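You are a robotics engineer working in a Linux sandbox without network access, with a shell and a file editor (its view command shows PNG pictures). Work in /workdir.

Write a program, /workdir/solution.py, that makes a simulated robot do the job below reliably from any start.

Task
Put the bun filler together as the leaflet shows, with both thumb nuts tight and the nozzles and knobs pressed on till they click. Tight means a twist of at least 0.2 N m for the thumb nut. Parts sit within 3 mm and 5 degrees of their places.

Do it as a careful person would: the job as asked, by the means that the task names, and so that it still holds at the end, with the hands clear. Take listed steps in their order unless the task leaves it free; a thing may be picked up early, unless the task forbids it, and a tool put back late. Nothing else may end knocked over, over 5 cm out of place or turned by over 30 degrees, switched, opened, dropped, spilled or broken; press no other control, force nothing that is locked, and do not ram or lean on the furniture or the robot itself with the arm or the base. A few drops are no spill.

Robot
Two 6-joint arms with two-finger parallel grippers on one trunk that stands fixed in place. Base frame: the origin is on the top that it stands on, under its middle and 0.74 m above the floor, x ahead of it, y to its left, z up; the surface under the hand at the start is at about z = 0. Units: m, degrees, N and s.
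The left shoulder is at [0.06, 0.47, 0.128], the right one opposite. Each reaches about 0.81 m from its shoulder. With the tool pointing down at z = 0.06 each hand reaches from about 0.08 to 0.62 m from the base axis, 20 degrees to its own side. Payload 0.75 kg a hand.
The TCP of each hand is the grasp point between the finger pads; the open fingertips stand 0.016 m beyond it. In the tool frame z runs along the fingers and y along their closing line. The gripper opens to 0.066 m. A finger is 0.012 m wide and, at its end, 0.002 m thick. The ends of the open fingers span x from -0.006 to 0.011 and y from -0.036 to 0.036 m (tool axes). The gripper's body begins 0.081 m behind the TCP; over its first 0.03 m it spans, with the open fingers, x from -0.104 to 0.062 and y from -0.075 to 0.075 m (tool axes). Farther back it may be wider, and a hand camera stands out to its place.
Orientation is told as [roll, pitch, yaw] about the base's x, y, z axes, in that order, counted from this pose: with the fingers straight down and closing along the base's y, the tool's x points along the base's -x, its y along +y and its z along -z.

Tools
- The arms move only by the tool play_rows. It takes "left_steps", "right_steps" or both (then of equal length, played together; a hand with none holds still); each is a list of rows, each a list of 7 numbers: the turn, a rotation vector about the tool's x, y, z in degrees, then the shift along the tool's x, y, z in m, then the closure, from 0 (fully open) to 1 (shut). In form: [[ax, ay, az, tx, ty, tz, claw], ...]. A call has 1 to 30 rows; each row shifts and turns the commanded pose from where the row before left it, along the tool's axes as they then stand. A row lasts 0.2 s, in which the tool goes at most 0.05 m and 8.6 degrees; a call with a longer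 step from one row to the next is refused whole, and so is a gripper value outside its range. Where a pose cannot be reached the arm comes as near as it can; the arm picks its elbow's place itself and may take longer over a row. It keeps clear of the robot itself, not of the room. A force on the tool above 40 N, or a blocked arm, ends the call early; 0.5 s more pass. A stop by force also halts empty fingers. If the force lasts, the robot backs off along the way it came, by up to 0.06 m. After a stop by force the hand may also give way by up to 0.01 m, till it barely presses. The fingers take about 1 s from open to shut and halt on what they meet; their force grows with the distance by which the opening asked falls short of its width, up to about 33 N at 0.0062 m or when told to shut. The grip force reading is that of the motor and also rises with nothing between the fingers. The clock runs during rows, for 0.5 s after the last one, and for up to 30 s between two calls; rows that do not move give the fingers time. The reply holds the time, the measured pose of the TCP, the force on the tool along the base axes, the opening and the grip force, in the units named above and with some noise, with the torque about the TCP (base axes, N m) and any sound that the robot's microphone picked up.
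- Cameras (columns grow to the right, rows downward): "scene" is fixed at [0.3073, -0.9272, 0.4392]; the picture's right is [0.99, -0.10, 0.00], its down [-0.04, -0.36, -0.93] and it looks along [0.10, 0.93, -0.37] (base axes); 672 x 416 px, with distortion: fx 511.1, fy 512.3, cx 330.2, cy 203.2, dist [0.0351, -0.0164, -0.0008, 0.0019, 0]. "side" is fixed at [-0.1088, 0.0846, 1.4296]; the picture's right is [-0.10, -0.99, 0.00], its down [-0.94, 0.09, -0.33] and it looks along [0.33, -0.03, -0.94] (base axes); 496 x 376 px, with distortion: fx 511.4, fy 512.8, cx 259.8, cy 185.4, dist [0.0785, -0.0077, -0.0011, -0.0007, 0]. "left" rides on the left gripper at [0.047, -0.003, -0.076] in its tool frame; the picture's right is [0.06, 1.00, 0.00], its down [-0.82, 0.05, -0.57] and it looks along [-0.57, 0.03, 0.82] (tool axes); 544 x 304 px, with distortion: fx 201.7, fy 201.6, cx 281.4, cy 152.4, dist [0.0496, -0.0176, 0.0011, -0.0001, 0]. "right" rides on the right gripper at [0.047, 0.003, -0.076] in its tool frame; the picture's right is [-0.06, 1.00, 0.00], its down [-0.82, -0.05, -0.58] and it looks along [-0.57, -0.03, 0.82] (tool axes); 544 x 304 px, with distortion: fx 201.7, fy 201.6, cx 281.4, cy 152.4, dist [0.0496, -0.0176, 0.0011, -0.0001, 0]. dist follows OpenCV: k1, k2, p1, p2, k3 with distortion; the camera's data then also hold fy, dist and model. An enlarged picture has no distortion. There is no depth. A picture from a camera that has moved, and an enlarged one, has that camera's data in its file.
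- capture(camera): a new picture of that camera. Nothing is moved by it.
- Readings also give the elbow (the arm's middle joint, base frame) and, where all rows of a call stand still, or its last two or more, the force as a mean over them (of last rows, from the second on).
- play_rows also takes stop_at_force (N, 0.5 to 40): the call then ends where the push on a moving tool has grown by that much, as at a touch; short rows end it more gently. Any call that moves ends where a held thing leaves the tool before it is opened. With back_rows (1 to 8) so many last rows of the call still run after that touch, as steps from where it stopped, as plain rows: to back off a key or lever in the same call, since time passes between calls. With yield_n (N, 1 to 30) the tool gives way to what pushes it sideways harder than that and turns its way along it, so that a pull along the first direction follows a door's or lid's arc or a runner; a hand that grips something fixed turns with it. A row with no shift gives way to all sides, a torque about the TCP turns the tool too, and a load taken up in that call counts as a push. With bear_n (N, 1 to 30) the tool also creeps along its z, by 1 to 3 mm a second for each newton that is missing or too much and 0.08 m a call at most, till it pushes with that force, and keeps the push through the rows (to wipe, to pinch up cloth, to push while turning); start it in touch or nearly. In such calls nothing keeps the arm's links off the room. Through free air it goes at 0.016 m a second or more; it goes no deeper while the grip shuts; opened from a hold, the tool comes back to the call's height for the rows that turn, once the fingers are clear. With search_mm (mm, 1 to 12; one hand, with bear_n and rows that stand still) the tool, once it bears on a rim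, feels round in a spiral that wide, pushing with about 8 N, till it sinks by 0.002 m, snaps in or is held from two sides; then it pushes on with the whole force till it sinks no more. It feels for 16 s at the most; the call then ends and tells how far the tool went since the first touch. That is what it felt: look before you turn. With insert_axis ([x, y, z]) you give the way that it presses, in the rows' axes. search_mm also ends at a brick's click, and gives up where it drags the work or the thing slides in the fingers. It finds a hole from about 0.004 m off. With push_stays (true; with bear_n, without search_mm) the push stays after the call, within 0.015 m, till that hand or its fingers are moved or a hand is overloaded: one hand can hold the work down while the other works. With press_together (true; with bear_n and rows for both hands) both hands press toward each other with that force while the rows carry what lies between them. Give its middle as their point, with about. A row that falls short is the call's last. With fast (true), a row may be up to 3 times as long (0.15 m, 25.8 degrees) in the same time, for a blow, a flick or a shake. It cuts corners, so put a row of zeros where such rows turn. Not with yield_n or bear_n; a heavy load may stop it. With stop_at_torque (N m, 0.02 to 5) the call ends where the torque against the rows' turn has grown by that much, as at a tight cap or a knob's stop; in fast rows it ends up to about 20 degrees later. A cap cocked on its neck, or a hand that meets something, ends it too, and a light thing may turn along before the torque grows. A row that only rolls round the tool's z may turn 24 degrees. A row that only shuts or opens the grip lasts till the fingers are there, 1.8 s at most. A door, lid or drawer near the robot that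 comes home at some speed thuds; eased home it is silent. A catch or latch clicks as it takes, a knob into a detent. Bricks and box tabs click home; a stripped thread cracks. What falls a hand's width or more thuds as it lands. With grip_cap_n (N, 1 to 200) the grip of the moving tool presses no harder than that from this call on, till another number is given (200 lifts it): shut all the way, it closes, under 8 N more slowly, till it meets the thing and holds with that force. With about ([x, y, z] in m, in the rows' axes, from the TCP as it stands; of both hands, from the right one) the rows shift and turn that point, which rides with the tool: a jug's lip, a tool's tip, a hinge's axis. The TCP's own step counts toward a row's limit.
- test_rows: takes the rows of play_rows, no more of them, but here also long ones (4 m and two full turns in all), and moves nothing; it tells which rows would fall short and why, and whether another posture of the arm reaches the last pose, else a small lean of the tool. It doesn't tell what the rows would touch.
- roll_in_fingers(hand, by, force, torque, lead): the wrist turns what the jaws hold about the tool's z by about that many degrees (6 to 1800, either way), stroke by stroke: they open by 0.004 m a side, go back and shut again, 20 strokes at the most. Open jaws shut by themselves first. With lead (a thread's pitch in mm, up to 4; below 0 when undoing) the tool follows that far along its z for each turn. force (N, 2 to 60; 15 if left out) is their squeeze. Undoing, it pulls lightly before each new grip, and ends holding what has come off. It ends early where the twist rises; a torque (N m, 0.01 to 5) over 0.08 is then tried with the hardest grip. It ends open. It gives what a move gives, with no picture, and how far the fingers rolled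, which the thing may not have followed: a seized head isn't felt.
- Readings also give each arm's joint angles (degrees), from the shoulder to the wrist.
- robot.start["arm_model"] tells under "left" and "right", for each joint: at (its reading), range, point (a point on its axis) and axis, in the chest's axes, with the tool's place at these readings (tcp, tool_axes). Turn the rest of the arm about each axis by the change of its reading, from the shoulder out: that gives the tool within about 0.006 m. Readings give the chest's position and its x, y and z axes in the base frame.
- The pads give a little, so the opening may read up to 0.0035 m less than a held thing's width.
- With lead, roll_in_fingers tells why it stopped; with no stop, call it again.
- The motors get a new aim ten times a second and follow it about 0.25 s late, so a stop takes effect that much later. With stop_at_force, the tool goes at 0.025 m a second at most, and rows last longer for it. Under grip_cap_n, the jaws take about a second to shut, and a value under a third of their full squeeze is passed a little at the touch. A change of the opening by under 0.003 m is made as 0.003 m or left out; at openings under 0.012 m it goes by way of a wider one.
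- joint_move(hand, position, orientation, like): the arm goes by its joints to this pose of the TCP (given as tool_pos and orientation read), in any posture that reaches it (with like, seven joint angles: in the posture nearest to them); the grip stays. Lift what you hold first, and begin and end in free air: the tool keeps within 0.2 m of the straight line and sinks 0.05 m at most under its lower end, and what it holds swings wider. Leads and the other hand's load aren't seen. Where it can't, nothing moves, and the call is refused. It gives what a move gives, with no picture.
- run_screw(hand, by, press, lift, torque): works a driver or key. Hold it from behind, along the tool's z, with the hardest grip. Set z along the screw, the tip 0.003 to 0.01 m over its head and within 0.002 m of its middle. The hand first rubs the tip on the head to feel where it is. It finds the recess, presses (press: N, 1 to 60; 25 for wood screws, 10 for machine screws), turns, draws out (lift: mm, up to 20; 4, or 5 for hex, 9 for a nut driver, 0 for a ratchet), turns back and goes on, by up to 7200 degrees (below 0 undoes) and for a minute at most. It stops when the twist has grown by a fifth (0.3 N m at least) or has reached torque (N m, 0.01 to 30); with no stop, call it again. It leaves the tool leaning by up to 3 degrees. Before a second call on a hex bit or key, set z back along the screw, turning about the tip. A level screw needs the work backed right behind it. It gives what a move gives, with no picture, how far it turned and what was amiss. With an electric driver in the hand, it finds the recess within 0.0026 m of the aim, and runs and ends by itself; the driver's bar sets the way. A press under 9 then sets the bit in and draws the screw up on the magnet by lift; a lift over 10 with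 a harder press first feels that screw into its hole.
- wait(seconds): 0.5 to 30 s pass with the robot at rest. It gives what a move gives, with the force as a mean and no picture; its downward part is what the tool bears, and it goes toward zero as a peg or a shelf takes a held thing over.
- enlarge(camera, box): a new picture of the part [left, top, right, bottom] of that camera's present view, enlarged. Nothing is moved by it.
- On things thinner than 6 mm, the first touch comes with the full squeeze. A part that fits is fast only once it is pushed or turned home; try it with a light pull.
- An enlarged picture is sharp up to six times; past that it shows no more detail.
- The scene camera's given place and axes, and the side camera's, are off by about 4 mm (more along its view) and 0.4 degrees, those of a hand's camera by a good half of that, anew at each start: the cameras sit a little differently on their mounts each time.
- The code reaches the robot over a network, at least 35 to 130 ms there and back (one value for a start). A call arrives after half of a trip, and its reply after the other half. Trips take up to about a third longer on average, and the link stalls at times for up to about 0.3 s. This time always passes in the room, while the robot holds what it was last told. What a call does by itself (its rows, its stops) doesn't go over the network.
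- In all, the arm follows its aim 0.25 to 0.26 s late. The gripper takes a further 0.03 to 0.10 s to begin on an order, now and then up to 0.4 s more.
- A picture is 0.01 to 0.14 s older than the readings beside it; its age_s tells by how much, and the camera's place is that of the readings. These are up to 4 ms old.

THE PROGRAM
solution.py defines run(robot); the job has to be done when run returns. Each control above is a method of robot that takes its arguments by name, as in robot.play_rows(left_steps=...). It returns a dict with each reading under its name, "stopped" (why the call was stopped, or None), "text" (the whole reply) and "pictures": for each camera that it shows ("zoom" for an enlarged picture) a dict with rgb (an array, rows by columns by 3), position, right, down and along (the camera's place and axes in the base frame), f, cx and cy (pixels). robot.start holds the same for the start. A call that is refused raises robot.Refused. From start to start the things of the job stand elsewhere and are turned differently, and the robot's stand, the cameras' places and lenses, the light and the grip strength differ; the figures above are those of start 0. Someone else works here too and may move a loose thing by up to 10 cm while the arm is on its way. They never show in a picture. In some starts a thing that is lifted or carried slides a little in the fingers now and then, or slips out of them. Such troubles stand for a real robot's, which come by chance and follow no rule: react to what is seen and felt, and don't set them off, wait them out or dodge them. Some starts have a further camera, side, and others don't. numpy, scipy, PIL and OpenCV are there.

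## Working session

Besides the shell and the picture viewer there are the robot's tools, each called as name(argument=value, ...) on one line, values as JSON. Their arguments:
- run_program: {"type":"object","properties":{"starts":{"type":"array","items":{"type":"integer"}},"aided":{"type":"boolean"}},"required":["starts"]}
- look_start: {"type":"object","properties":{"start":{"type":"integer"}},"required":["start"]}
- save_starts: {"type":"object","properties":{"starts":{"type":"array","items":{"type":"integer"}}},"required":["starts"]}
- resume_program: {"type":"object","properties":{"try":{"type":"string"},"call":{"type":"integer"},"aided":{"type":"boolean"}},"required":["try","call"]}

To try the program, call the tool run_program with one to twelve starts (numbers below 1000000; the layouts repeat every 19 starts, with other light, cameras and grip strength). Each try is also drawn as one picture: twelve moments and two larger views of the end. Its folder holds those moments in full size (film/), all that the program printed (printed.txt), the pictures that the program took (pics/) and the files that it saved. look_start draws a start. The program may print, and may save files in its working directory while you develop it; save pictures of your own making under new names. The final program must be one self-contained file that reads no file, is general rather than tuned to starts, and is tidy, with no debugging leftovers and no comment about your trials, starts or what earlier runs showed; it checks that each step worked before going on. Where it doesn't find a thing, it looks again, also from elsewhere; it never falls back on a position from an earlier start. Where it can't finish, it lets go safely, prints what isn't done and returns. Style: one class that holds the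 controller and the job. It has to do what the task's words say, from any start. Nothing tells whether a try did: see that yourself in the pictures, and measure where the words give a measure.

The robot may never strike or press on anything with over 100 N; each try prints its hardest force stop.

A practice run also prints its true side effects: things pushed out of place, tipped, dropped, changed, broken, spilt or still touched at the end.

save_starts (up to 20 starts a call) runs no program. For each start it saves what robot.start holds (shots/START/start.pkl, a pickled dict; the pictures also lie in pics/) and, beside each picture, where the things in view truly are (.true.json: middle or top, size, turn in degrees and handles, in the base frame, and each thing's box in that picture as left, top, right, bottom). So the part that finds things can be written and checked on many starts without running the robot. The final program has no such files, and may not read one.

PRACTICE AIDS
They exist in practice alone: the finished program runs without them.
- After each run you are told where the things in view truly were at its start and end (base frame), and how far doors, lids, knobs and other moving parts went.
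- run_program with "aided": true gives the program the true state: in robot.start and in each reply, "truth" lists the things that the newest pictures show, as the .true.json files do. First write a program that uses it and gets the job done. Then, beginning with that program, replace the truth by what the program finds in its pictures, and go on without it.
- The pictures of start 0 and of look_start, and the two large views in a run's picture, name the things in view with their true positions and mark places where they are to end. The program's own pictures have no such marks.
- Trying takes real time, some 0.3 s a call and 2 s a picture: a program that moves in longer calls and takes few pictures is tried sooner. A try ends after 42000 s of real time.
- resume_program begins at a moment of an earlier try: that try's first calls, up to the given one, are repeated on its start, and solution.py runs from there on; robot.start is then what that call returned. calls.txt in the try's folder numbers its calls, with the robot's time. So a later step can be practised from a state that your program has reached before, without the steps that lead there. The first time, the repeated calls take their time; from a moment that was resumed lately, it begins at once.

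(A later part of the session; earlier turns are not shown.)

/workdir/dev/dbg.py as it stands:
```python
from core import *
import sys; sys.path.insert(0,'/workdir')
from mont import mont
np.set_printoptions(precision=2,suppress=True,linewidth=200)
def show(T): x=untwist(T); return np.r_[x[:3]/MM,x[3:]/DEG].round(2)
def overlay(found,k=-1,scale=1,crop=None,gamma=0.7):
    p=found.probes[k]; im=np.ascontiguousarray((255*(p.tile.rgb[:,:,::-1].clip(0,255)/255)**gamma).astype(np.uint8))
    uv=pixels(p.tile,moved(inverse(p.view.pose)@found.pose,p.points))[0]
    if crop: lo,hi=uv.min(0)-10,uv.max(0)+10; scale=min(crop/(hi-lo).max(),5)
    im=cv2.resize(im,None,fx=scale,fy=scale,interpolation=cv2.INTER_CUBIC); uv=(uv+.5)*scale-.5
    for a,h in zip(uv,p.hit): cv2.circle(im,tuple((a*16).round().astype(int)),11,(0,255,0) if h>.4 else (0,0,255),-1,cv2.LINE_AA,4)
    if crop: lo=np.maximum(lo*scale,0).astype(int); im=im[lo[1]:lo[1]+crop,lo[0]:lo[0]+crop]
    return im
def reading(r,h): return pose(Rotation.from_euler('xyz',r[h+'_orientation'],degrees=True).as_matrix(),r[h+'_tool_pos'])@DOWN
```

```bash
cd /workdir; cut -c1-170 runs/010_start0/log.txt | sed 's/  */ /g' | head -70; head -12 runs/010_start0/texts.txt | cut -c1-600
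```

```text
[5 2s] C left [ 46.92 -4.22 -75.51] [ 46.92 -4.22 -75.51] creep [-0. -0. 0.1] [(307, 544), (307, 544)] ['stopped', 'text', '7.36 times; it has an f, cx and cy of its
[10 4s] C right [ 46.93 3.31 -75.66] [ 46.83 3.31 -75.56] creep [ 0.1 -0. -0.1] [(307, 544), (307, 544)] 
[13 6s] C left [ 46.92 -4.12 -75.51] [ 46.92 -4.12 -75.51] creep [-0. -0. 0.1] [(307, 544)] 
[16 7s] C right [ 46.93 3.31 -75.76] [ 46.93 3.21 -75.56] creep [ 0.1 0.1 -0.2] [(307, 544)] 
[25 28s] C left [ 45.3 -2.55 -74.96] [ 45.68 -2.77 -74.89] creep [-0.92 0.33 -0.15] [(307, 544), (307, 544)] 
[25 28s] seek left 0.57 1428.32 [-13.6 3.4 -7.28 2.38 2.44 -3.08]
[30 33s] C left [ 46.62 -4.32 -75.2 ] [ 46.53 -4.44 -75.14] creep [ 0.03 -0.1 -0.14] [(307, 544), (307, 544)] 
[30 33s] seek left 0.53 1791.72 [-4.11 -2.13 -2.26 -0.96 0.56 0.09]
[35 41s] C left [ 47.58 -1.78 -75.48] [ 47.55 -1.77 -75.39] creep [ 0.06 -0.2 -0.29] [(307, 544), (307, 544)] 
[35 41s] seek left 0.54 1754.40 [ 0.2 -0.83 -3.06 -0.84 -0.53 -0.05]
[40 46s] C left [ 46.13 -1.82 -75.12] [ 46.13 -1.82 -75.12] creep [ 0. 0.09 -0.11] [(307, 544), (307, 544)] 
[40 46s] seek left 0.61 1637.04 [-1.1 0.85 0.05 0.11 0.05 -0.2 ]
[45 55s] C left [ 48.01 -3.56 -74.9 ] [ 48.01 -3.69 -74.89] creep [ 0.09 0.09 -0.18] [(307, 544), (307, 544)] 
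[45 55s] seek left 0.54 1527.00 [-1.69 -0.31 -2.62 0.05 0.56 -0.23]
[50 61s] C left [ 46.26 -3.9 -74.88] [ 46.19 -3.84 -74.83] creep [ 0.19 -0.02 -0.12] [(307, 544), (307, 544)] 
[50 61s] seek left 0.50 1654.64 [ 0.51 -0.12 0.15 -0.38 -0.28 -0.2 ]
[55 65s] C left [ 45.87 -3.71 -74.98] [ 45.88 -3.57 -74.98] creep [-0.16 0.01 -0.06] [(307, 544), (307, 544)] 
[55 65s] seek left 0.45 1395.84 [ 0.06 0.62 -0.22 0.19 -0.08 0.17]
[60 69s] C left [ 46.04 -2.51 -75.13] [ 45.75 -2.53 -75.05] creep [ 0.48 -0.12 -0.12] [(307, 544), (307, 544)] 
[60 69s] seek left 0.58 1513.40 [ 2.41 -0.33 -3.42 -0.33 -0.87 -0.04]
[65 72s] C left [ 45.94 -2.43 -75.09] [ 45.94 -2.33 -75.09] creep [ 0.04 -0.11 0.19] [(307, 544), (307, 544)] 
[65 72s] seek left 0.57 1417.20 [ 1.54 0.18 -3. -0.12 -1.01 0.04]
[71 80s] C right [ 46.32 2.96 -75.49] [ 46.46 2.94 -75.46] creep [-0.11 0.05 0.19] [(307, 544), (307, 544)] 
[71 80s] seek right 0.46 2151.00 [ 8.73 -4.31 -22.24 1.56 -3.2 4.45]
[76 86s] C right [ 47.47 4.11 -75.72] [ 47.15 3.65 -75.98] creep [0.35 0.28 0.25] [(307, 544), (307, 544)] 
[76 86s] seek right 0.54 1686.80 [ 4. 3.94 9.12 0.77 0.24 -1.58]
[82 96s] C right [ 47.26 2.1 -75.87] [ 47.26 2.13 -75.83] creep [ 0.17 0.16 -0.35] [(307, 544), (307, 544)] 
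[82 96s] seek right 0.55 1595.20 [ 0.42 1.17 -3.67 0.34 -0.43 -0.31]
[87 104s] C right [ 46.86 3.5 -75.93] [ 46.86 3.5 -75.93] creep [ 0.05 -0.07 -0.15] [(307, 544), (307, 544)] 
[87 104s] seek right 0.50 1711.48 [ 0.99 -0.28 0.72 -0.21 -0.12 -0.24]
[92 109s] C right [ 47.49 3. -75.59] [ 47.49 3. -75.59] creep [-0.11 0.17 -0.03] [(307, 544), (307, 544)] 
[92 109s] seek right 0.50 1441.00 [ 0.21 0.12 -0.78 -0.22 -0.07 -0.03]
[97 117s] C right [ 46.67 2.77 -75.22] [ 46.57 2.7 -75.44] creep [0.17 0.05 0.14] [(307, 544), (307, 544)] 
[97 117s] seek right 0.51 1962.00 [ 1.15 0.69 2.33 0.18 -0.15 0.28]
[102 122s] C right [ 46.48 3.05 -75.61] [ 46.42 2.97 -75.49] creep [ 0.12 0.12 -0.24] [(307, 544), (307, 544)] 
[102 122s] seek right 0.44 1599.00 [-0.4 0.35 0.4 0.12 0.17 -0.1 ]
[107 129s] C right [ 47.12 2.32 -75.84] [ 47.04 2.27 -75.87] creep [-0.09 0.04 -0.14] [(307, 544), (307, 544)] 
[107 129s] seek right 0.51 1353.80 [-0.99 2.13 -0.22 0.46 0.1 -0.4 ]
[112 136s] C right [ 46.46 3.09 -75.42] [ 46.42 3.19 -75.49] creep [-0.12 -0.08 -0.1 ] [(307, 544), (307, 544)] 
[112 136s] seek right 0.46 1860.80 [ 1.01 0.49 0.42 0.2 0.42 -0.11]
[112 136s] left [ 0.95 -0.15 0.23 -2. -0.7 -2.14] [ 43.74 -1.51 -74.72 -27.73 -26.68 83.22]
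[112 136s] right [-1.07 -0.46 0.12 3.28 -1.29 1.81] [ 46.35 1.12 -76.49 -26.96 -28.34 90.38]
[112 136s] checkpoint cal
--- 1 play_rows {'left_steps': 1}
time_s: 0.8
left_tool_pos: [0.3194, 0.1543, 0.2322]
left_orientation: [0.5, 0.4, -0.1]
left_force: [1.9, -0.7, 2.4]
left_mean force: [1.11, -1.31, 1.2]
left_torque: [0.18, 0.17, -0.01]
left_gripper_width: 0.066
left_gripper_force: 0.0
left_joint angles: [50.6, 10.2, 0.0, 76.2, 0.0, 94.4, 50.5]
left_elbow: [0.131, 0.3839, 0.4129]
right_tool_pos: [0.2797, -0.0758, 0.2651]
```

```bash
cd /workdir; ls; ls src dev runs; wc -l src/*.py; cat src/build.sh; cat solution.py; cat dev/harness.py
```

```text
__pycache__
dev
mont.py
pics
runs
shots
solution.py
src
start0
v
dev:
__pycache__
base_fit.pkl
base_fit2.pkl
base_p.pkl
bundle.py
bundle2.py
core.py
dbg.py
harness.py
kin.py
obs.pkl
obs2.pkl
plot.py
shapes0.py
shapes1.py
simple.py
t1.py
t10.py
t11.py
t12.py
t13.py
t14.py
t15.py
t16.py
t17.py
t18.py
t19.py
t2.py
t3.py
t4.py
t5.py
t6.py
t7.py
t8.py
t9.py
vis.py

runs:
002_start1
003_start0
004_start0
005_start0
005_start21
006_start0
006_start19
006_start3
007_start0
008_start0
008_start3
009_start0
009_start11
009_start2
009_start4
010_start0

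src:
a_geometry.py
b_parts.py
build.sh
c_vision.py
d_motion.py
e_looking.py
  296 src/a_geometry.py
   73 src/b_parts.py
  165 src/c_vision.py
  190 src/d_motion.py
  141 src/e_looking.py
  865 total
#!/bin/bash
cd /workdir/src; cat [a-y]_*.py > ../dev/core.py
import sys; sys.path.insert(0,'/workdir/dev')
from harness import *
def run(robot):
    tap=Tap(robot); job=BunFillerAssembler(tap); views=[]
    look=job.look
    def look2(*a,**k):
        v=look(*a,**k); w=slim(v); views.append(w)
        if v.camera in HANDS: w.read=job.read_pose(v.camera); w.given=camera_pose(v.tiles[-1].pic); w.arm=copy.deepcopy(job.arms[v.camera])
        if v.camera in HANDS:
            r=tap.wait(seconds=0.5); c=tap.enlarge(camera=v.camera,box=[0,0,60,40]); h=v.camera
            tap.log('C',h,show(inverse(w.read)@w.given)[:3],show(inverse(reading(r,h))@camera_pose(c['pictures']['zoom']))[:3],'creep',show(inverse(w.read)@reading(r,h))[:3],[t.rgb.shape[:2] for t in v.tiles],list(c)[:9] if tap.n<9 else '')
        return v
    job.look=look2
    s0=core.seek
    def seek2(view,shapes,guess,*a,**k):
        f=s0(view,shapes,guess,*a,**k)
        if job.leaflet is not None: tap.log('seek',view.camera,f.quality,f.extent,show(inverse(guess)@f.pose)); snap(job,'base',overlay(f))
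        return f
    core.seek=seek2
    job.get_bearings()
    for h in HANDS: tap.log(h,job.arms[h].offset/DEG,show(job.arms[h].mount))
    print('base',show(job.base),'leaflet',show(job.leaflet))
    dump(views,'views.pkl'); checkpoint(job,'cal')
"""Practice harness: logging, overlays, checkpoints."""
import sys,os,pickle,time,copy,traceback
import core
from dbg import *
class Tap:
    def __init__(s,robot): s._r=robot; s.n=0; s.start=robot.start; s.Refused=robot.Refused; s.t=robot.start['time_s']; s.f=open('log.txt','a',buffering=1); s.texts=open('texts.txt','a',buffering=1)
    def __getattr__(s,k):
        fn=getattr(s._r,k)
        def call(**a):
            r=fn(**a); s.n+=1; s.t=r.get('time_s',s.t)
            if k!='enlarge':
                s.texts.write(f'--- {s.n} {k} {({x:(y if not x.endswith("steps") else len(y)) for x,y in a.items()})}\n{r["text"]}\n')
                if r['stopped']: s.log('STOP',r['stopped'])
            return r
        return call
    def log(s,*a): s.f.write(f'[{s.n} {s.t:.0f}s] '+' '.join(f'{x:.2f}' if isinstance(x,float) else str(x) for x in a)+'\n')
class P(pickle.Pickler):
    def persistent_id(s,o):
        if isinstance(o,Record) and getattr(o,'name',None) in KINDS and KINDS[o.name] is o: return o.name
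class U(pickle.Unpickler):
    def persistent_load(s,n): return KINDS[n]
def dump(o,f): P(open(f,'wb')).dump(o)
def load(f): return U(open(f,'rb')).load()
def checkpoint(job,name):
    st={k:v for k,v in vars(job).items() if k not in('robot','reply') and not callable(v)}
    dump(dict(st=st,n=job.robot.n,pics=job.robot.start['pictures'],t=job.robot.t),f'ck_{name}.pkl'); job.robot.log('checkpoint',name)
def restore(cls,tap,path):
    d=load(path); job=cls.__new__(cls); vars(job).update(d['st']); job.robot=tap; job.reply=tap.start; tap.start=dict(tap.start,pictures=d['pics']); tap.n=d['n']; return job
def snap(job,name,im):
    os.makedirs('dbg',exist_ok=True); cv2.imwrite(f'dbg/{job.robot.n:04d}_{name}.jpg',im,[cv2.IMWRITE_JPEG_QUALITY,88])
def slim(view):
    return Record(camera=view.camera,pose=view.pose,fingers=[T for _,T in view.bodies],pics=[t.pic for t in view.tiles])
def fat(v):
    return Record(camera=v.camera,pose=v.pose,bodies=[([FINGER],T) for T in v.fingers],tiles=[tile_of(dict(p,rgb=cv2.imread(p['rgb'])[:,:,::-1]) if isinstance(p['rgb'],str) else p) for p in v.pics])
_tile=core.tile_of
def _tile_of(p):
    t=_tile(p); t.pic=p; return t
core.tile_of=_tile_of
```

```bash
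cd /workdir; cat src/a_geometry.py src/b_parts.py
```

```text
"""Puts the bun filler together with two arms and their hand cameras.

Every part is a geometric model whose outline is fitted to the edges in a picture.  The filler's
base is the calibration target for the arms, and each part is lined up with its seat by measuring
both of them in the same picture.  Lengths are in metres unless a table says millimetres.
"""
from types import SimpleNamespace as Record

import cv2
import numpy as np
from scipy.spatial import ConvexHull, cKDTree
from scipy.spatial.transform import Rotation

MM = 0.001
DEG = np.pi / 180
X, Y, Z = range(3)
HANDS = ("left", "right")


# ---------------------------------------------------------------- poses (4 x 4, may be stacked)

def pose(axes=np.eye(3), place=(0, 0, 0)):
    axes, place = np.asarray(axes, float), np.asarray(place, float)
    T = np.zeros(np.broadcast_shapes(axes.shape[:-2], place.shape[:-1]) + (4, 4))
    T[..., :3, :3], T[..., :3, 3], T[..., 3, 3] = axes, place, 1
    return T


def shift(x, y, z):
    return pose(place=np.stack(np.broadcast_arrays(x, y, z), -1))


def spin(axis, angle):
    i, j = (axis + 1) % 3, (axis + 2) % 3
    T = np.tile(np.eye(4), np.shape(angle) + (1, 1))
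    T[..., i, i] = T[..., j, j] = np.cos(angle)
    T[..., j, i], T[..., i, j] = np.sin(angle), -np.sin(angle)
    return T


def inverse(T):
    axes = np.swapaxes(T[..., :3, :3], -1, -2)
    return pose(axes, -(axes @ T[..., :3, 3:])[..., 0])


def moved(T, points):
    return points @ np.swapaxes(T[..., :3, :3], -1, -2) + T[..., None, :3, 3]


def twist(x):
    """The pose of a shift and a rotation vector."""
    x = np.asarray(x, float)
    return pose(Rotation.from_rotvec(x[..., 3:]).as_matrix(), x[..., :3])


def untwist(T):
    return np.concatenate([T[..., :3, 3], Rotation.from_matrix(T[..., :3, :3]).as_rotvec()], -1)


def adjoint(T):
    """Carries a small twist from the frame T into the frame that T is given in."""
    axes = T[:3, :3]
    return np.block([[axes, np.cross(T[:3, 3], axes.T).T], [np.zeros((3, 3)), axes]])


def doubt(millimetres, degrees, frame=np.eye(4)):
    """Covariance of a pose that is uncertain by so much along and about the axes of frame."""
    root = adjoint(frame) * np.r_[np.ones(3) * millimetres * MM, np.ones(3) * degrees * DEG]
    return root @ root.T


def length(v):
    return np.linalg.norm(v, axis=-1)


def unit(v):
    return v / np.maximum(length(v), 1e-12)[..., None]


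def heading(T):
    return np.arctan2(T[Y, X], T[X, X])


# ---------------------------------------------------------------- the arms

SHOULDER = {"left": np.array([0.06, 0.47, 0.128]), "right": np.array([0.06, -0.47, 0.128])}
UPPER_ARM, FOREARM, HAND_LENGTH, ELBOW_BEND = 0.30585, 0.3, 0.1997, 11.227 * DEG
JOINT_LOW = np.array([-150, -95, 22, -110, 12, -168]) * DEG
JOINT_HIGH = np.array([150, 66, 168, 110, 121, 168]) * DEG
DOWN = spin(Y, np.pi)


def arm_frames(hand, q):
    """The elbow, the wrist and the tool at these joint angles."""
    q = np.moveaxis(np.asarray(q), -1, 0)
    elbow = (pose(place=SHOULDER[hand]) @ spin(Z, q[0]) @ spin(Y, q[1] + ELBOW_BEND)
             @ shift(0, 0, UPPER_ARM) @ spin(Y, q[2] - ELBOW_BEND))
    wrist = elbow @ shift(0, 0, FOREARM) @ spin(Z, q[3]) @ spin(Y, q[4])
    return elbow, wrist, wrist @ spin(Z, q[5]) @ shift(0, 0, HAND_LENGTH)


def tool_at(hand, q):
    return arm_frames(hand, q)[2]


def joints_for(hand, T):
    """Joint angles for a tool pose; out of reach, those of the stretched arm."""
    w = T[..., :3, 3] - T[..., :3, Z] * HAND_LENGTH - SHOULDER[hand]
    waist = np.arctan2(w[..., Y], w[..., X])
    cosine = ((w * w).sum(-1) - UPPER_ARM ** 2 - FOREARM ** 2) / (2 * UPPER_ARM * FOREARM)
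    bend = np.arccos(np.clip(cosine, -1, 1))
    lean = (np.arctan2(length(w[..., :2]), w[..., Z])
            - np.arctan2(FOREARM * np.sin(bend), UPPER_ARM + FOREARM * np.cos(bend)))
    M = spin(Y, -lean - bend) @ spin(Z, -waist) @ T
    return np.stack([waist, lean - ELBOW_BEND, bend + ELBOW_BEND,
                     np.arctan2(M[..., Y, Z], M[..., X, Z]), np.arccos(np.clip(M[..., Z, Z], -1, 1)),
                     np.arctan2(M[..., Z, Y], -M[..., Z, X])], -1)


def joint_room(q):
    """How far the tightest joint is from the end of its usable range."""
    return np.minimum(q - JOINT_LOW, JOINT_HIGH - q).min(-1)


def joint_lag(hand, q, direction):
    """How far gravity and friction leave each joint from its command after it moved that way."""
    wrist = arm_frames(hand, q)[1]
    reach = length(wrist[..., :2, 3] - SHOULDER[hand][:2])[..., None]
    sag = np.array([0, 0.05, 0.38, 0, 0, 0]) + reach * np.array([0, 2.8, 0, 0, 0, 0])
    friction = np.array([0.09, 0.05, 0.36, 0.15, 0.22, 0.13]) + reach * np.array([0, 2.2, 0, 0, 0, 0])
    return (sag - friction * direction) * DEG


# ---------------------------------------------------------------- shapes
#
# A shape has edges(eye) -> points, tangents, normals and weights of the edges that show from the
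# eye; hides(eye, points); distance(points); and skin, points spread over its surface.

def solid(skin, **methods):
    box = np.stack(np.meshgrid(*np.c_[skin.min(0), skin.max(0)]), -1).reshape(-1, 3)
    return Record(skin=skin, box=box, **methods)


def lathe(profile, at=(0, 0, 0), step=1.5):
    """A body of revolution; profile is (radius, height) in mm, up its outside and back down."""
    at, rz, step = np.array(at) * MM, np.array(profile, float) * MM, step * MM
    run = np.diff(rz, axis=0)
    size = length(run)
    normal = np.c_[run[:, 1], -run[:, 0]] / size[:, None]
    closed = np.allclose(rz[0], rz[-1])
    radius, low, high = rz[:, 0].max(), rz[:, 1].min(), rz[:, 1].max()

    def circle(r, z, count):
        angle = (np.arange(count) + 0.37) * 2 * np.pi / count
        return np.c_[r * np.cos(angle), r * np.sin(angle), np.full(count, z)]

    rims = []
    for i, (r, z) in enumerate(rz[:-1] if closed else rz):
        a, b = (i - 1) % len(run) if closed else max(i - 1, 0), min(i, len(run) - 1)
        if r > 0:
            count = int(np.clip(2 * np.pi * r / step, 16, 90))
            sharp = min(size[a], size[b]) > 1.6 * MM and (a == b or normal[a] @ normal[b] < 0.9)
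            convex = a != b and normal[a, 0] * normal[b, 1] > normal[a, 1] * normal[b, 0]
            rims.append((circle(r, z, count), np.cross((0, 0, 1), circle(1, 0, count)),
                         circle(*normal[a], count), circle(*normal[b], count),
                         np.full(count, 0.6 * sharp), np.full(count, 1.0 * convex)))
    rim, tangent, before, after, crease, ridge = map(np.concatenate, zip(*rims))
    walls = np.flatnonzero((normal[:, 0] > 0.2) & (size > 2 * MM))
    side = np.concatenate([np.linspace(0, 1, n, endpoint=False) + 0.5 / n + i
                           for i in walls for n in [int(np.clip(size[i] / step, 2, 30))]])
    side_normal = normal[side.astype(int)]
    side = rz[side.astype(int)] + run[side.astype(int)] * (side % 1)[:, None]
    drums = np.array([(rz[i:i + 2, 0].max(), rz[i:i + 2, 1].mean(), run[i, 1] / 2)
                      for i in np.flatnonzero(run[:, 1] > 1.1 * MM)])

    def edges(eye):
        eye = eye - at
        one, other = ((eye - rim) * before).sum(1) > 0, ((eye - rim) * after).sum(1) > 0
        found = [(rim, tangent, unit(before + after), np.where(one & other, crease, ridge * (one | other)))]
        (r, z), (nr, nz) = side.T, side_normal.T
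        cosine = (r - nz * (eye[Z] - z) / nr) / (length(eye[:2]) + 1e-9)
        for sign in (1, -1):
            angle = np.arctan2(eye[Y], eye[X]) + sign * np.arccos(np.clip(cosine, -1, 1))
            c, s = np.cos(angle), np.sin(angle)
            found.append((np.c_[r * c, r * s, z], np.c_[-nz * c, -nz * s, nr],
                          np.c_[nr * c, nr * s, nz], 1.0 * (np.abs(cosine) < 1)))
        points, *rest = map(np.concatenate, zip(*found))
        return points + at, *rest

    def hides(eye, points):
        rays, eye = points - eye, eye - at
        middle = np.array([0, 0, (low + high) / 2]) - eye
        nearest = rays * np.clip(rays @ middle / (rays * rays).sum(1), 0, 1)[:, None]
        hidden = length(nearest - middle) < np.hypot(radius, (high - low) / 2) + MM
        rays = rays[hidden]
        (r0, z0), dr, dz = rz[:-1].T, run[:, 0], np.where(run[:, 1] == 0, 1e-6, run[:, 1])
        m0, m1 = r0 * dz + dr * (eye[Z] - z0), dr * rays[:, 2:]
        a = dz ** 2 * (rays[:, :2] ** 2).sum(1)[:, None] - m1 * m1 + 1e-30
        b = dz ** 2 * (rays[:, :2] @ eye[:2])[:, None] - m0 * m1
        square = b * b - a * (dz ** 2 * (eye[:2] @ eye[:2]) - m0 * m0)
        t = (np.sqrt(np.maximum(square, 0)) * np.array([-1, 1])[:, None, None] - b) / a
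        u = (eye[Z] + t * rays[:, 2:] - z0) / dz
        hidden[hidden] = ((square >= 0) & (t > 0) & (t < 1) & (u >= 0) & (u <= 1)).any((0, 2))
        return hidden

    def distance(points):
        out = length(points[..., :2] - at[:2])[..., None] - drums[:, 0]
        up = np.abs(points[..., 2:] - at[Z] - drums[:, 1]) - drums[:, 2]
        outside = np.hypot(np.maximum(out, 0), np.maximum(up, 0))
        return (outside + np.minimum(np.maximum(out, up), 0)).min(-1)

    pitch = 3 * step
    skin = [circle(r, z, max(int(2 * np.pi * r / pitch), 6)) for i in range(len(run))
            for n in [int(size[i] / pitch) + 1] for r, z in rz[i] + run[i] * (np.arange(n)[:, None] + 0.5) / n]
    return solid(np.vstack(skin) + at, edges=edges, hides=hides, distance=distance)


def slab(size, at=(0, 0, 0), holes=(), step=2.5, rounding=0):
    """A box standing on at, with upright holes (x, radius) along its middle; all in mm."""
    half, holes, rounding = np.array(size) * MM / 2, np.array(holes).reshape(-1, 2) * MM, rounding * MM
    middle, axes = np.array(at) * MM + (0, 0, half[Z]), np.eye(3)
    lines = []
    for i, j, k in ((X, Y, Z), (Y, Z, X), (Z, X, Y)):
        count = int(np.clip(size[i] / step, 2, 90))
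        along = axes[i] * half[i] * (2 * np.arange(count)[:, None] + 1 - count) / count
        for a in (axes[j], -axes[j]):
            for b in (axes[k], -axes[k]):
                lines.append(np.broadcast_arrays(along + (a + b) * half, axes[i], a, b))
    for x, r in holes:
        angle = np.linspace(0, 2 * np.pi, int(np.clip(4 * r / MM, 16, 60)), endpoint=False)
        out = np.c_[np.cos(angle), np.sin(angle), 0 * angle]
        for b in (axes[Z], -axes[Z]):
            lines.append(np.broadcast_arrays(r * out + b * half + (x, 0, 0), np.cross(b, out), -out, b))
    rim, tangent, before, after = map(np.concatenate, zip(*lines))
    rim = rim + middle

    def edges(eye):
        one, other = ((eye - rim) * before).sum(1), ((eye - rim) * after).sum(1)
        both = (one > 0) & (other > 0)
        grazing = np.abs(other)[:, None] * before + np.abs(one)[:, None] * after
        normal = unit(np.where(both[:, None], before + after, grazing))
        weight = np.where(both, 0.12 if rounding else 0.4, (one > 0) | (other > 0))
        return rim + rounding * (normal - before - after), tangent, normal, weight

    def hides(eye, points):
        rays, eye, core = points - eye + 1e-12, eye - middle, half - rounding / 3
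        a, b = (-core - eye) / rays, (core - eye) / rays
        enter, leave = np.minimum(a, b).max(1), np.minimum(np.maximum(a, b).min(1), 1)
        hidden = (enter < leave) & (leave > 0)
        for x, r in holes:
            hidden &= np.any([length(eye[:2] + t[:, None] * rays[:, :2] - (x, 0)) > r for t in (enter, leave)], 0)
        return hidden

    def distance(points):
        out = np.abs(points - middle) - half
        return length(np.maximum(out, 0)) + np.minimum(out.max(-1), 0)

    grid = [np.linspace(-h, h, int(h / step / MM / 1.5) + 2) for h in half]
    skin = np.stack(np.meshgrid(*grid), -1).reshape(-1, 3)
    keep = np.isclose(np.abs(skin), half).any(1)
    for x, r in holes:
        keep &= length(skin[:, :2] - (x, 0)) > r
    return solid(skin[keep] + middle, edges=edges, hides=hides, distance=distance)


def hull(corners, margin=1.0):
    """A convex body (mm) that only hides things and takes up room."""
    corners = np.array(corners, float) * MM
    body = ConvexHull(corners)
    planes = np.unique(body.equations.round(6), axis=0)
    normal, offset = planes[:, :3], planes[:, 3]

    def hides(eye, points):
        slope, gap = (points - eye) @ normal.T + 1e-12, margin * MM - offset - normal @ eye
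        enter = np.where(slope < 0, gap / slope, 0).max(1)
        return enter < np.where(slope > 0, gap / slope, 1).min(1).clip(max=1)

    def distance(points):
        return (points @ normal.T + offset).max(-1)

    weights = np.array([(i, j, 12 - i - j) for i in range(13) for j in range(13 - i)]) / 12
    cloud = np.vstack([corners[body.vertices], (weights @ corners[body.simplices]).reshape(-1, 3)])
    skin = []
    while len(cloud):
        skin.append(cloud[0])
        cloud = cloud[length(cloud - cloud[0]) > 3 * MM + 0.14 * length(cloud[0])]
    return solid(np.array(skin), hides=hides, distance=distance)


def wires(*lines):
    """Straight edges (mm) that always show."""
    ends = np.array(lines) * MM
    run = ends[:, 1] - ends[:, 0]
    points = (ends[:, 0] + run * np.linspace(0.1, 0.9, 14)[:, None, None]).reshape(-1, 3)
    found = points, np.tile(unit(run), (14, 1)), 0 * points, np.ones(len(points))
    return Record(edges=lambda eye: found, hides=lambda eye, points: np.zeros(len(points), bool))


# ---------------------------------------------------------------- the gripper (tool frame, mm)

FULL_OPENING = 0.066
GRIP = shift(3.3 * MM, 0, 12 * MM)
FINGER = hull([(8.4, y, 15.9) for y in (0, 1.5)] + [(-1.4, y, 15.6) for y in (0, 1.5)]
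              + [(29, 6, -46), (29, 23, -48), (24, 7, -59), (24, 26, -59), (-23, 6, -50), (-23, 24, -50)]
              + [(x, y, -72) for x in (-22, 20) for y in (8, 26)])
OPEN_FINGERTIPS = [wires(*[[(x, side * (33 + y), z) for x, y, z in line] for side in (1, -1) for line in (
    ((8.4, 0, 15.9), (-1.4, 0, 15.6)), ((-1.4, 0, 15.6), (-8.97, 1.9, -8)), ((8.4, 2.18, 15.9), (13.89, 10, -8)))])]
GRIPPER_BODY = np.vstack([hull([(x, y, z) for x in xs for y in ys for z in zs]).skin for xs, ys, zs in (
    ((-32, 32), (-75, 75), (-76, -100)), ((32, 62), (-10, 10), (-68, -95)),
    ((-105, -32), (-23, 23), (-83, -135)), ((-32, 32), (-32, 32), (-100, -215)))])
STANDS = ([lathe([(115, 0), (115, 25), (75, 25), (75, 190), (0, 190)], (60, y, 0), 9) for y in (470, -470)]
          + [lathe([(48, 0), (48, 90), (32, 90), (32, 220), (0, 220)], step=9)])


def finger_poses(opening):
    return [shift(0, side * opening / 2, 0) @ np.diag([1, side, 1, 1]) for side in (1, -1)]


def hand_points(opening):
    return np.vstack([moved(T, FINGER.skin) for T in finger_poses(opening)] + [GRIPPER_BODY])


# ---------------------------------------------------------------- the filler (mm)

DECK = 36
INLETS = [(34, 17.5), (88, 17.5)]
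OUTLETS = [(34, -38.5), (88, -38.5)]
STUDS = [(-24, 17.5), (146, 17.5)]
HOPPER = (-111.4, 5.4)
BASE = ([slab((328, 123.1, 32), (0.2, 0, 4), step=4, rounding=1.5)]
        + [lathe([(13.2, 0), (13.2, 7.2), (11.25, 7.2), (11.25, 0)], (*at, DECK)) for at in INLETS + OUTLETS]
        + [lathe([(11.45, 0), (11.45, 7.2), (3.6, 7.2), (3.6, 31), (2.9, 32), (0, 32)], (*at, DECK)) for at in STUDS]
        + [lathe([(20, 0), (20, 8), (49.7, 40), (49.7, 115.2), (47.4, 115.2), (47.4, 42), (0, 8)],
                 (*HOPPER, DECK), step=3)])
BASE_FEATURES = np.array([(x, y, DECK) for x in (-40, 165) for y in (-62, 62)]) * MM

CLUTTER_HEIGHT = 0.11
LEAFLET_LEAN = spin(Y, -60 * DEG)
LEAFLET_BOARD = [slab((300, 420, 3), (150, 0, -3), step=6)]
LEAFLET_ROOM = [hull([(x, y, z) for x, z in ((0, 0), (150, 262), (188, 0)) for y in (-212, 212)], 4)]


def kind(name, colour, shape, grip, width, turned=True):
    """A kind of part; it is gripped grip mm above its foot, where it is width mm wide."""
    return Record(name=name, colour=colour, shapes=[shape], skin=shape.skin, grip=grip * MM, width=width * MM,
                  turned=turned, height=shape.skin[:, Z].max(), radius=length(shape.skin[:, :2]).max())


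VALVE = lathe([(0, 0), (9.4, 0), (9.9, 0.5), (9.9, 8), (5.9, 8), (5.9, 21), (4.9, 22), (0, 22)], step=1)
KINDS = {k.name: k for k in (
    kind("inlet valve", "red", VALVE, 16, 11.8),
    kind("outlet valve", "blue", VALVE, 16, 11.8),
    kind("barrel", "steel", lathe([(14.4, 0), (23, 0), (23, 7), (18.5, 7), (18.5, 69), (17.5, 70), (14.4, 70),
                                   (14.4, 0)]), 52, 37),
    kind("clamp plate", "green", slab((200, 56, 9), holes=[(-85, 5), (-27, 19.5), (27, 19.5), (85, 5)]),
         7, 56, turned=False),
    kind("thumb nut", "yellow", lathe([(4.25, 0), (10, 0), (10, 8.3), (13.85, 8.3), (13.85, 20.7), (12.5, 22),
                                       (4.25, 22), (4.25, 0)], step=1), 16, 28),
    kind("piston", "white", lathe([(0, 0), (13.9, 0), (13.9, 12.5), (7, 12.5), (7, 63.5), (4, 63.5), (4, 87),
                                   (3, 88), (0, 88)]), 57, 14),
    kind("rod guide", "yellow", lathe([(7.5, 0), (13.7, 0), (13.7, 6), (18.4, 6), (18.4, 16), (7.5, 16),
                                       (7.5, 0)]), 12.5, 36.8),
    kind("push bar", "black", slab((100, 26, 14), holes=[(-27, 5), (27, 5)]), 8, 26, turned=False),
    kind("knob", "red", lathe([(0, 0), (10.4, 0), (10.4, 14.7), (7, 18), (0, 18)], step=1), 9.5, 20.8),
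    kind("nozzle", "white", lathe([(0, 24), (14.3, 24), (14.3, 0), (17.9, 0), (17.9, 27), (5.9, 35), (3.4, 35),
                                   (2.9, 68), (0, 68)]), 16, 35.8),
    kind("lid", "white", lathe([(0, 0), (47, 0), (47, 7.5), (52, 7.5), (52, 11), (10.5, 11), (11.9, 33.6),
                                (10, 36), (0, 36)], step=2.5), 23, 22.6),
)}
```

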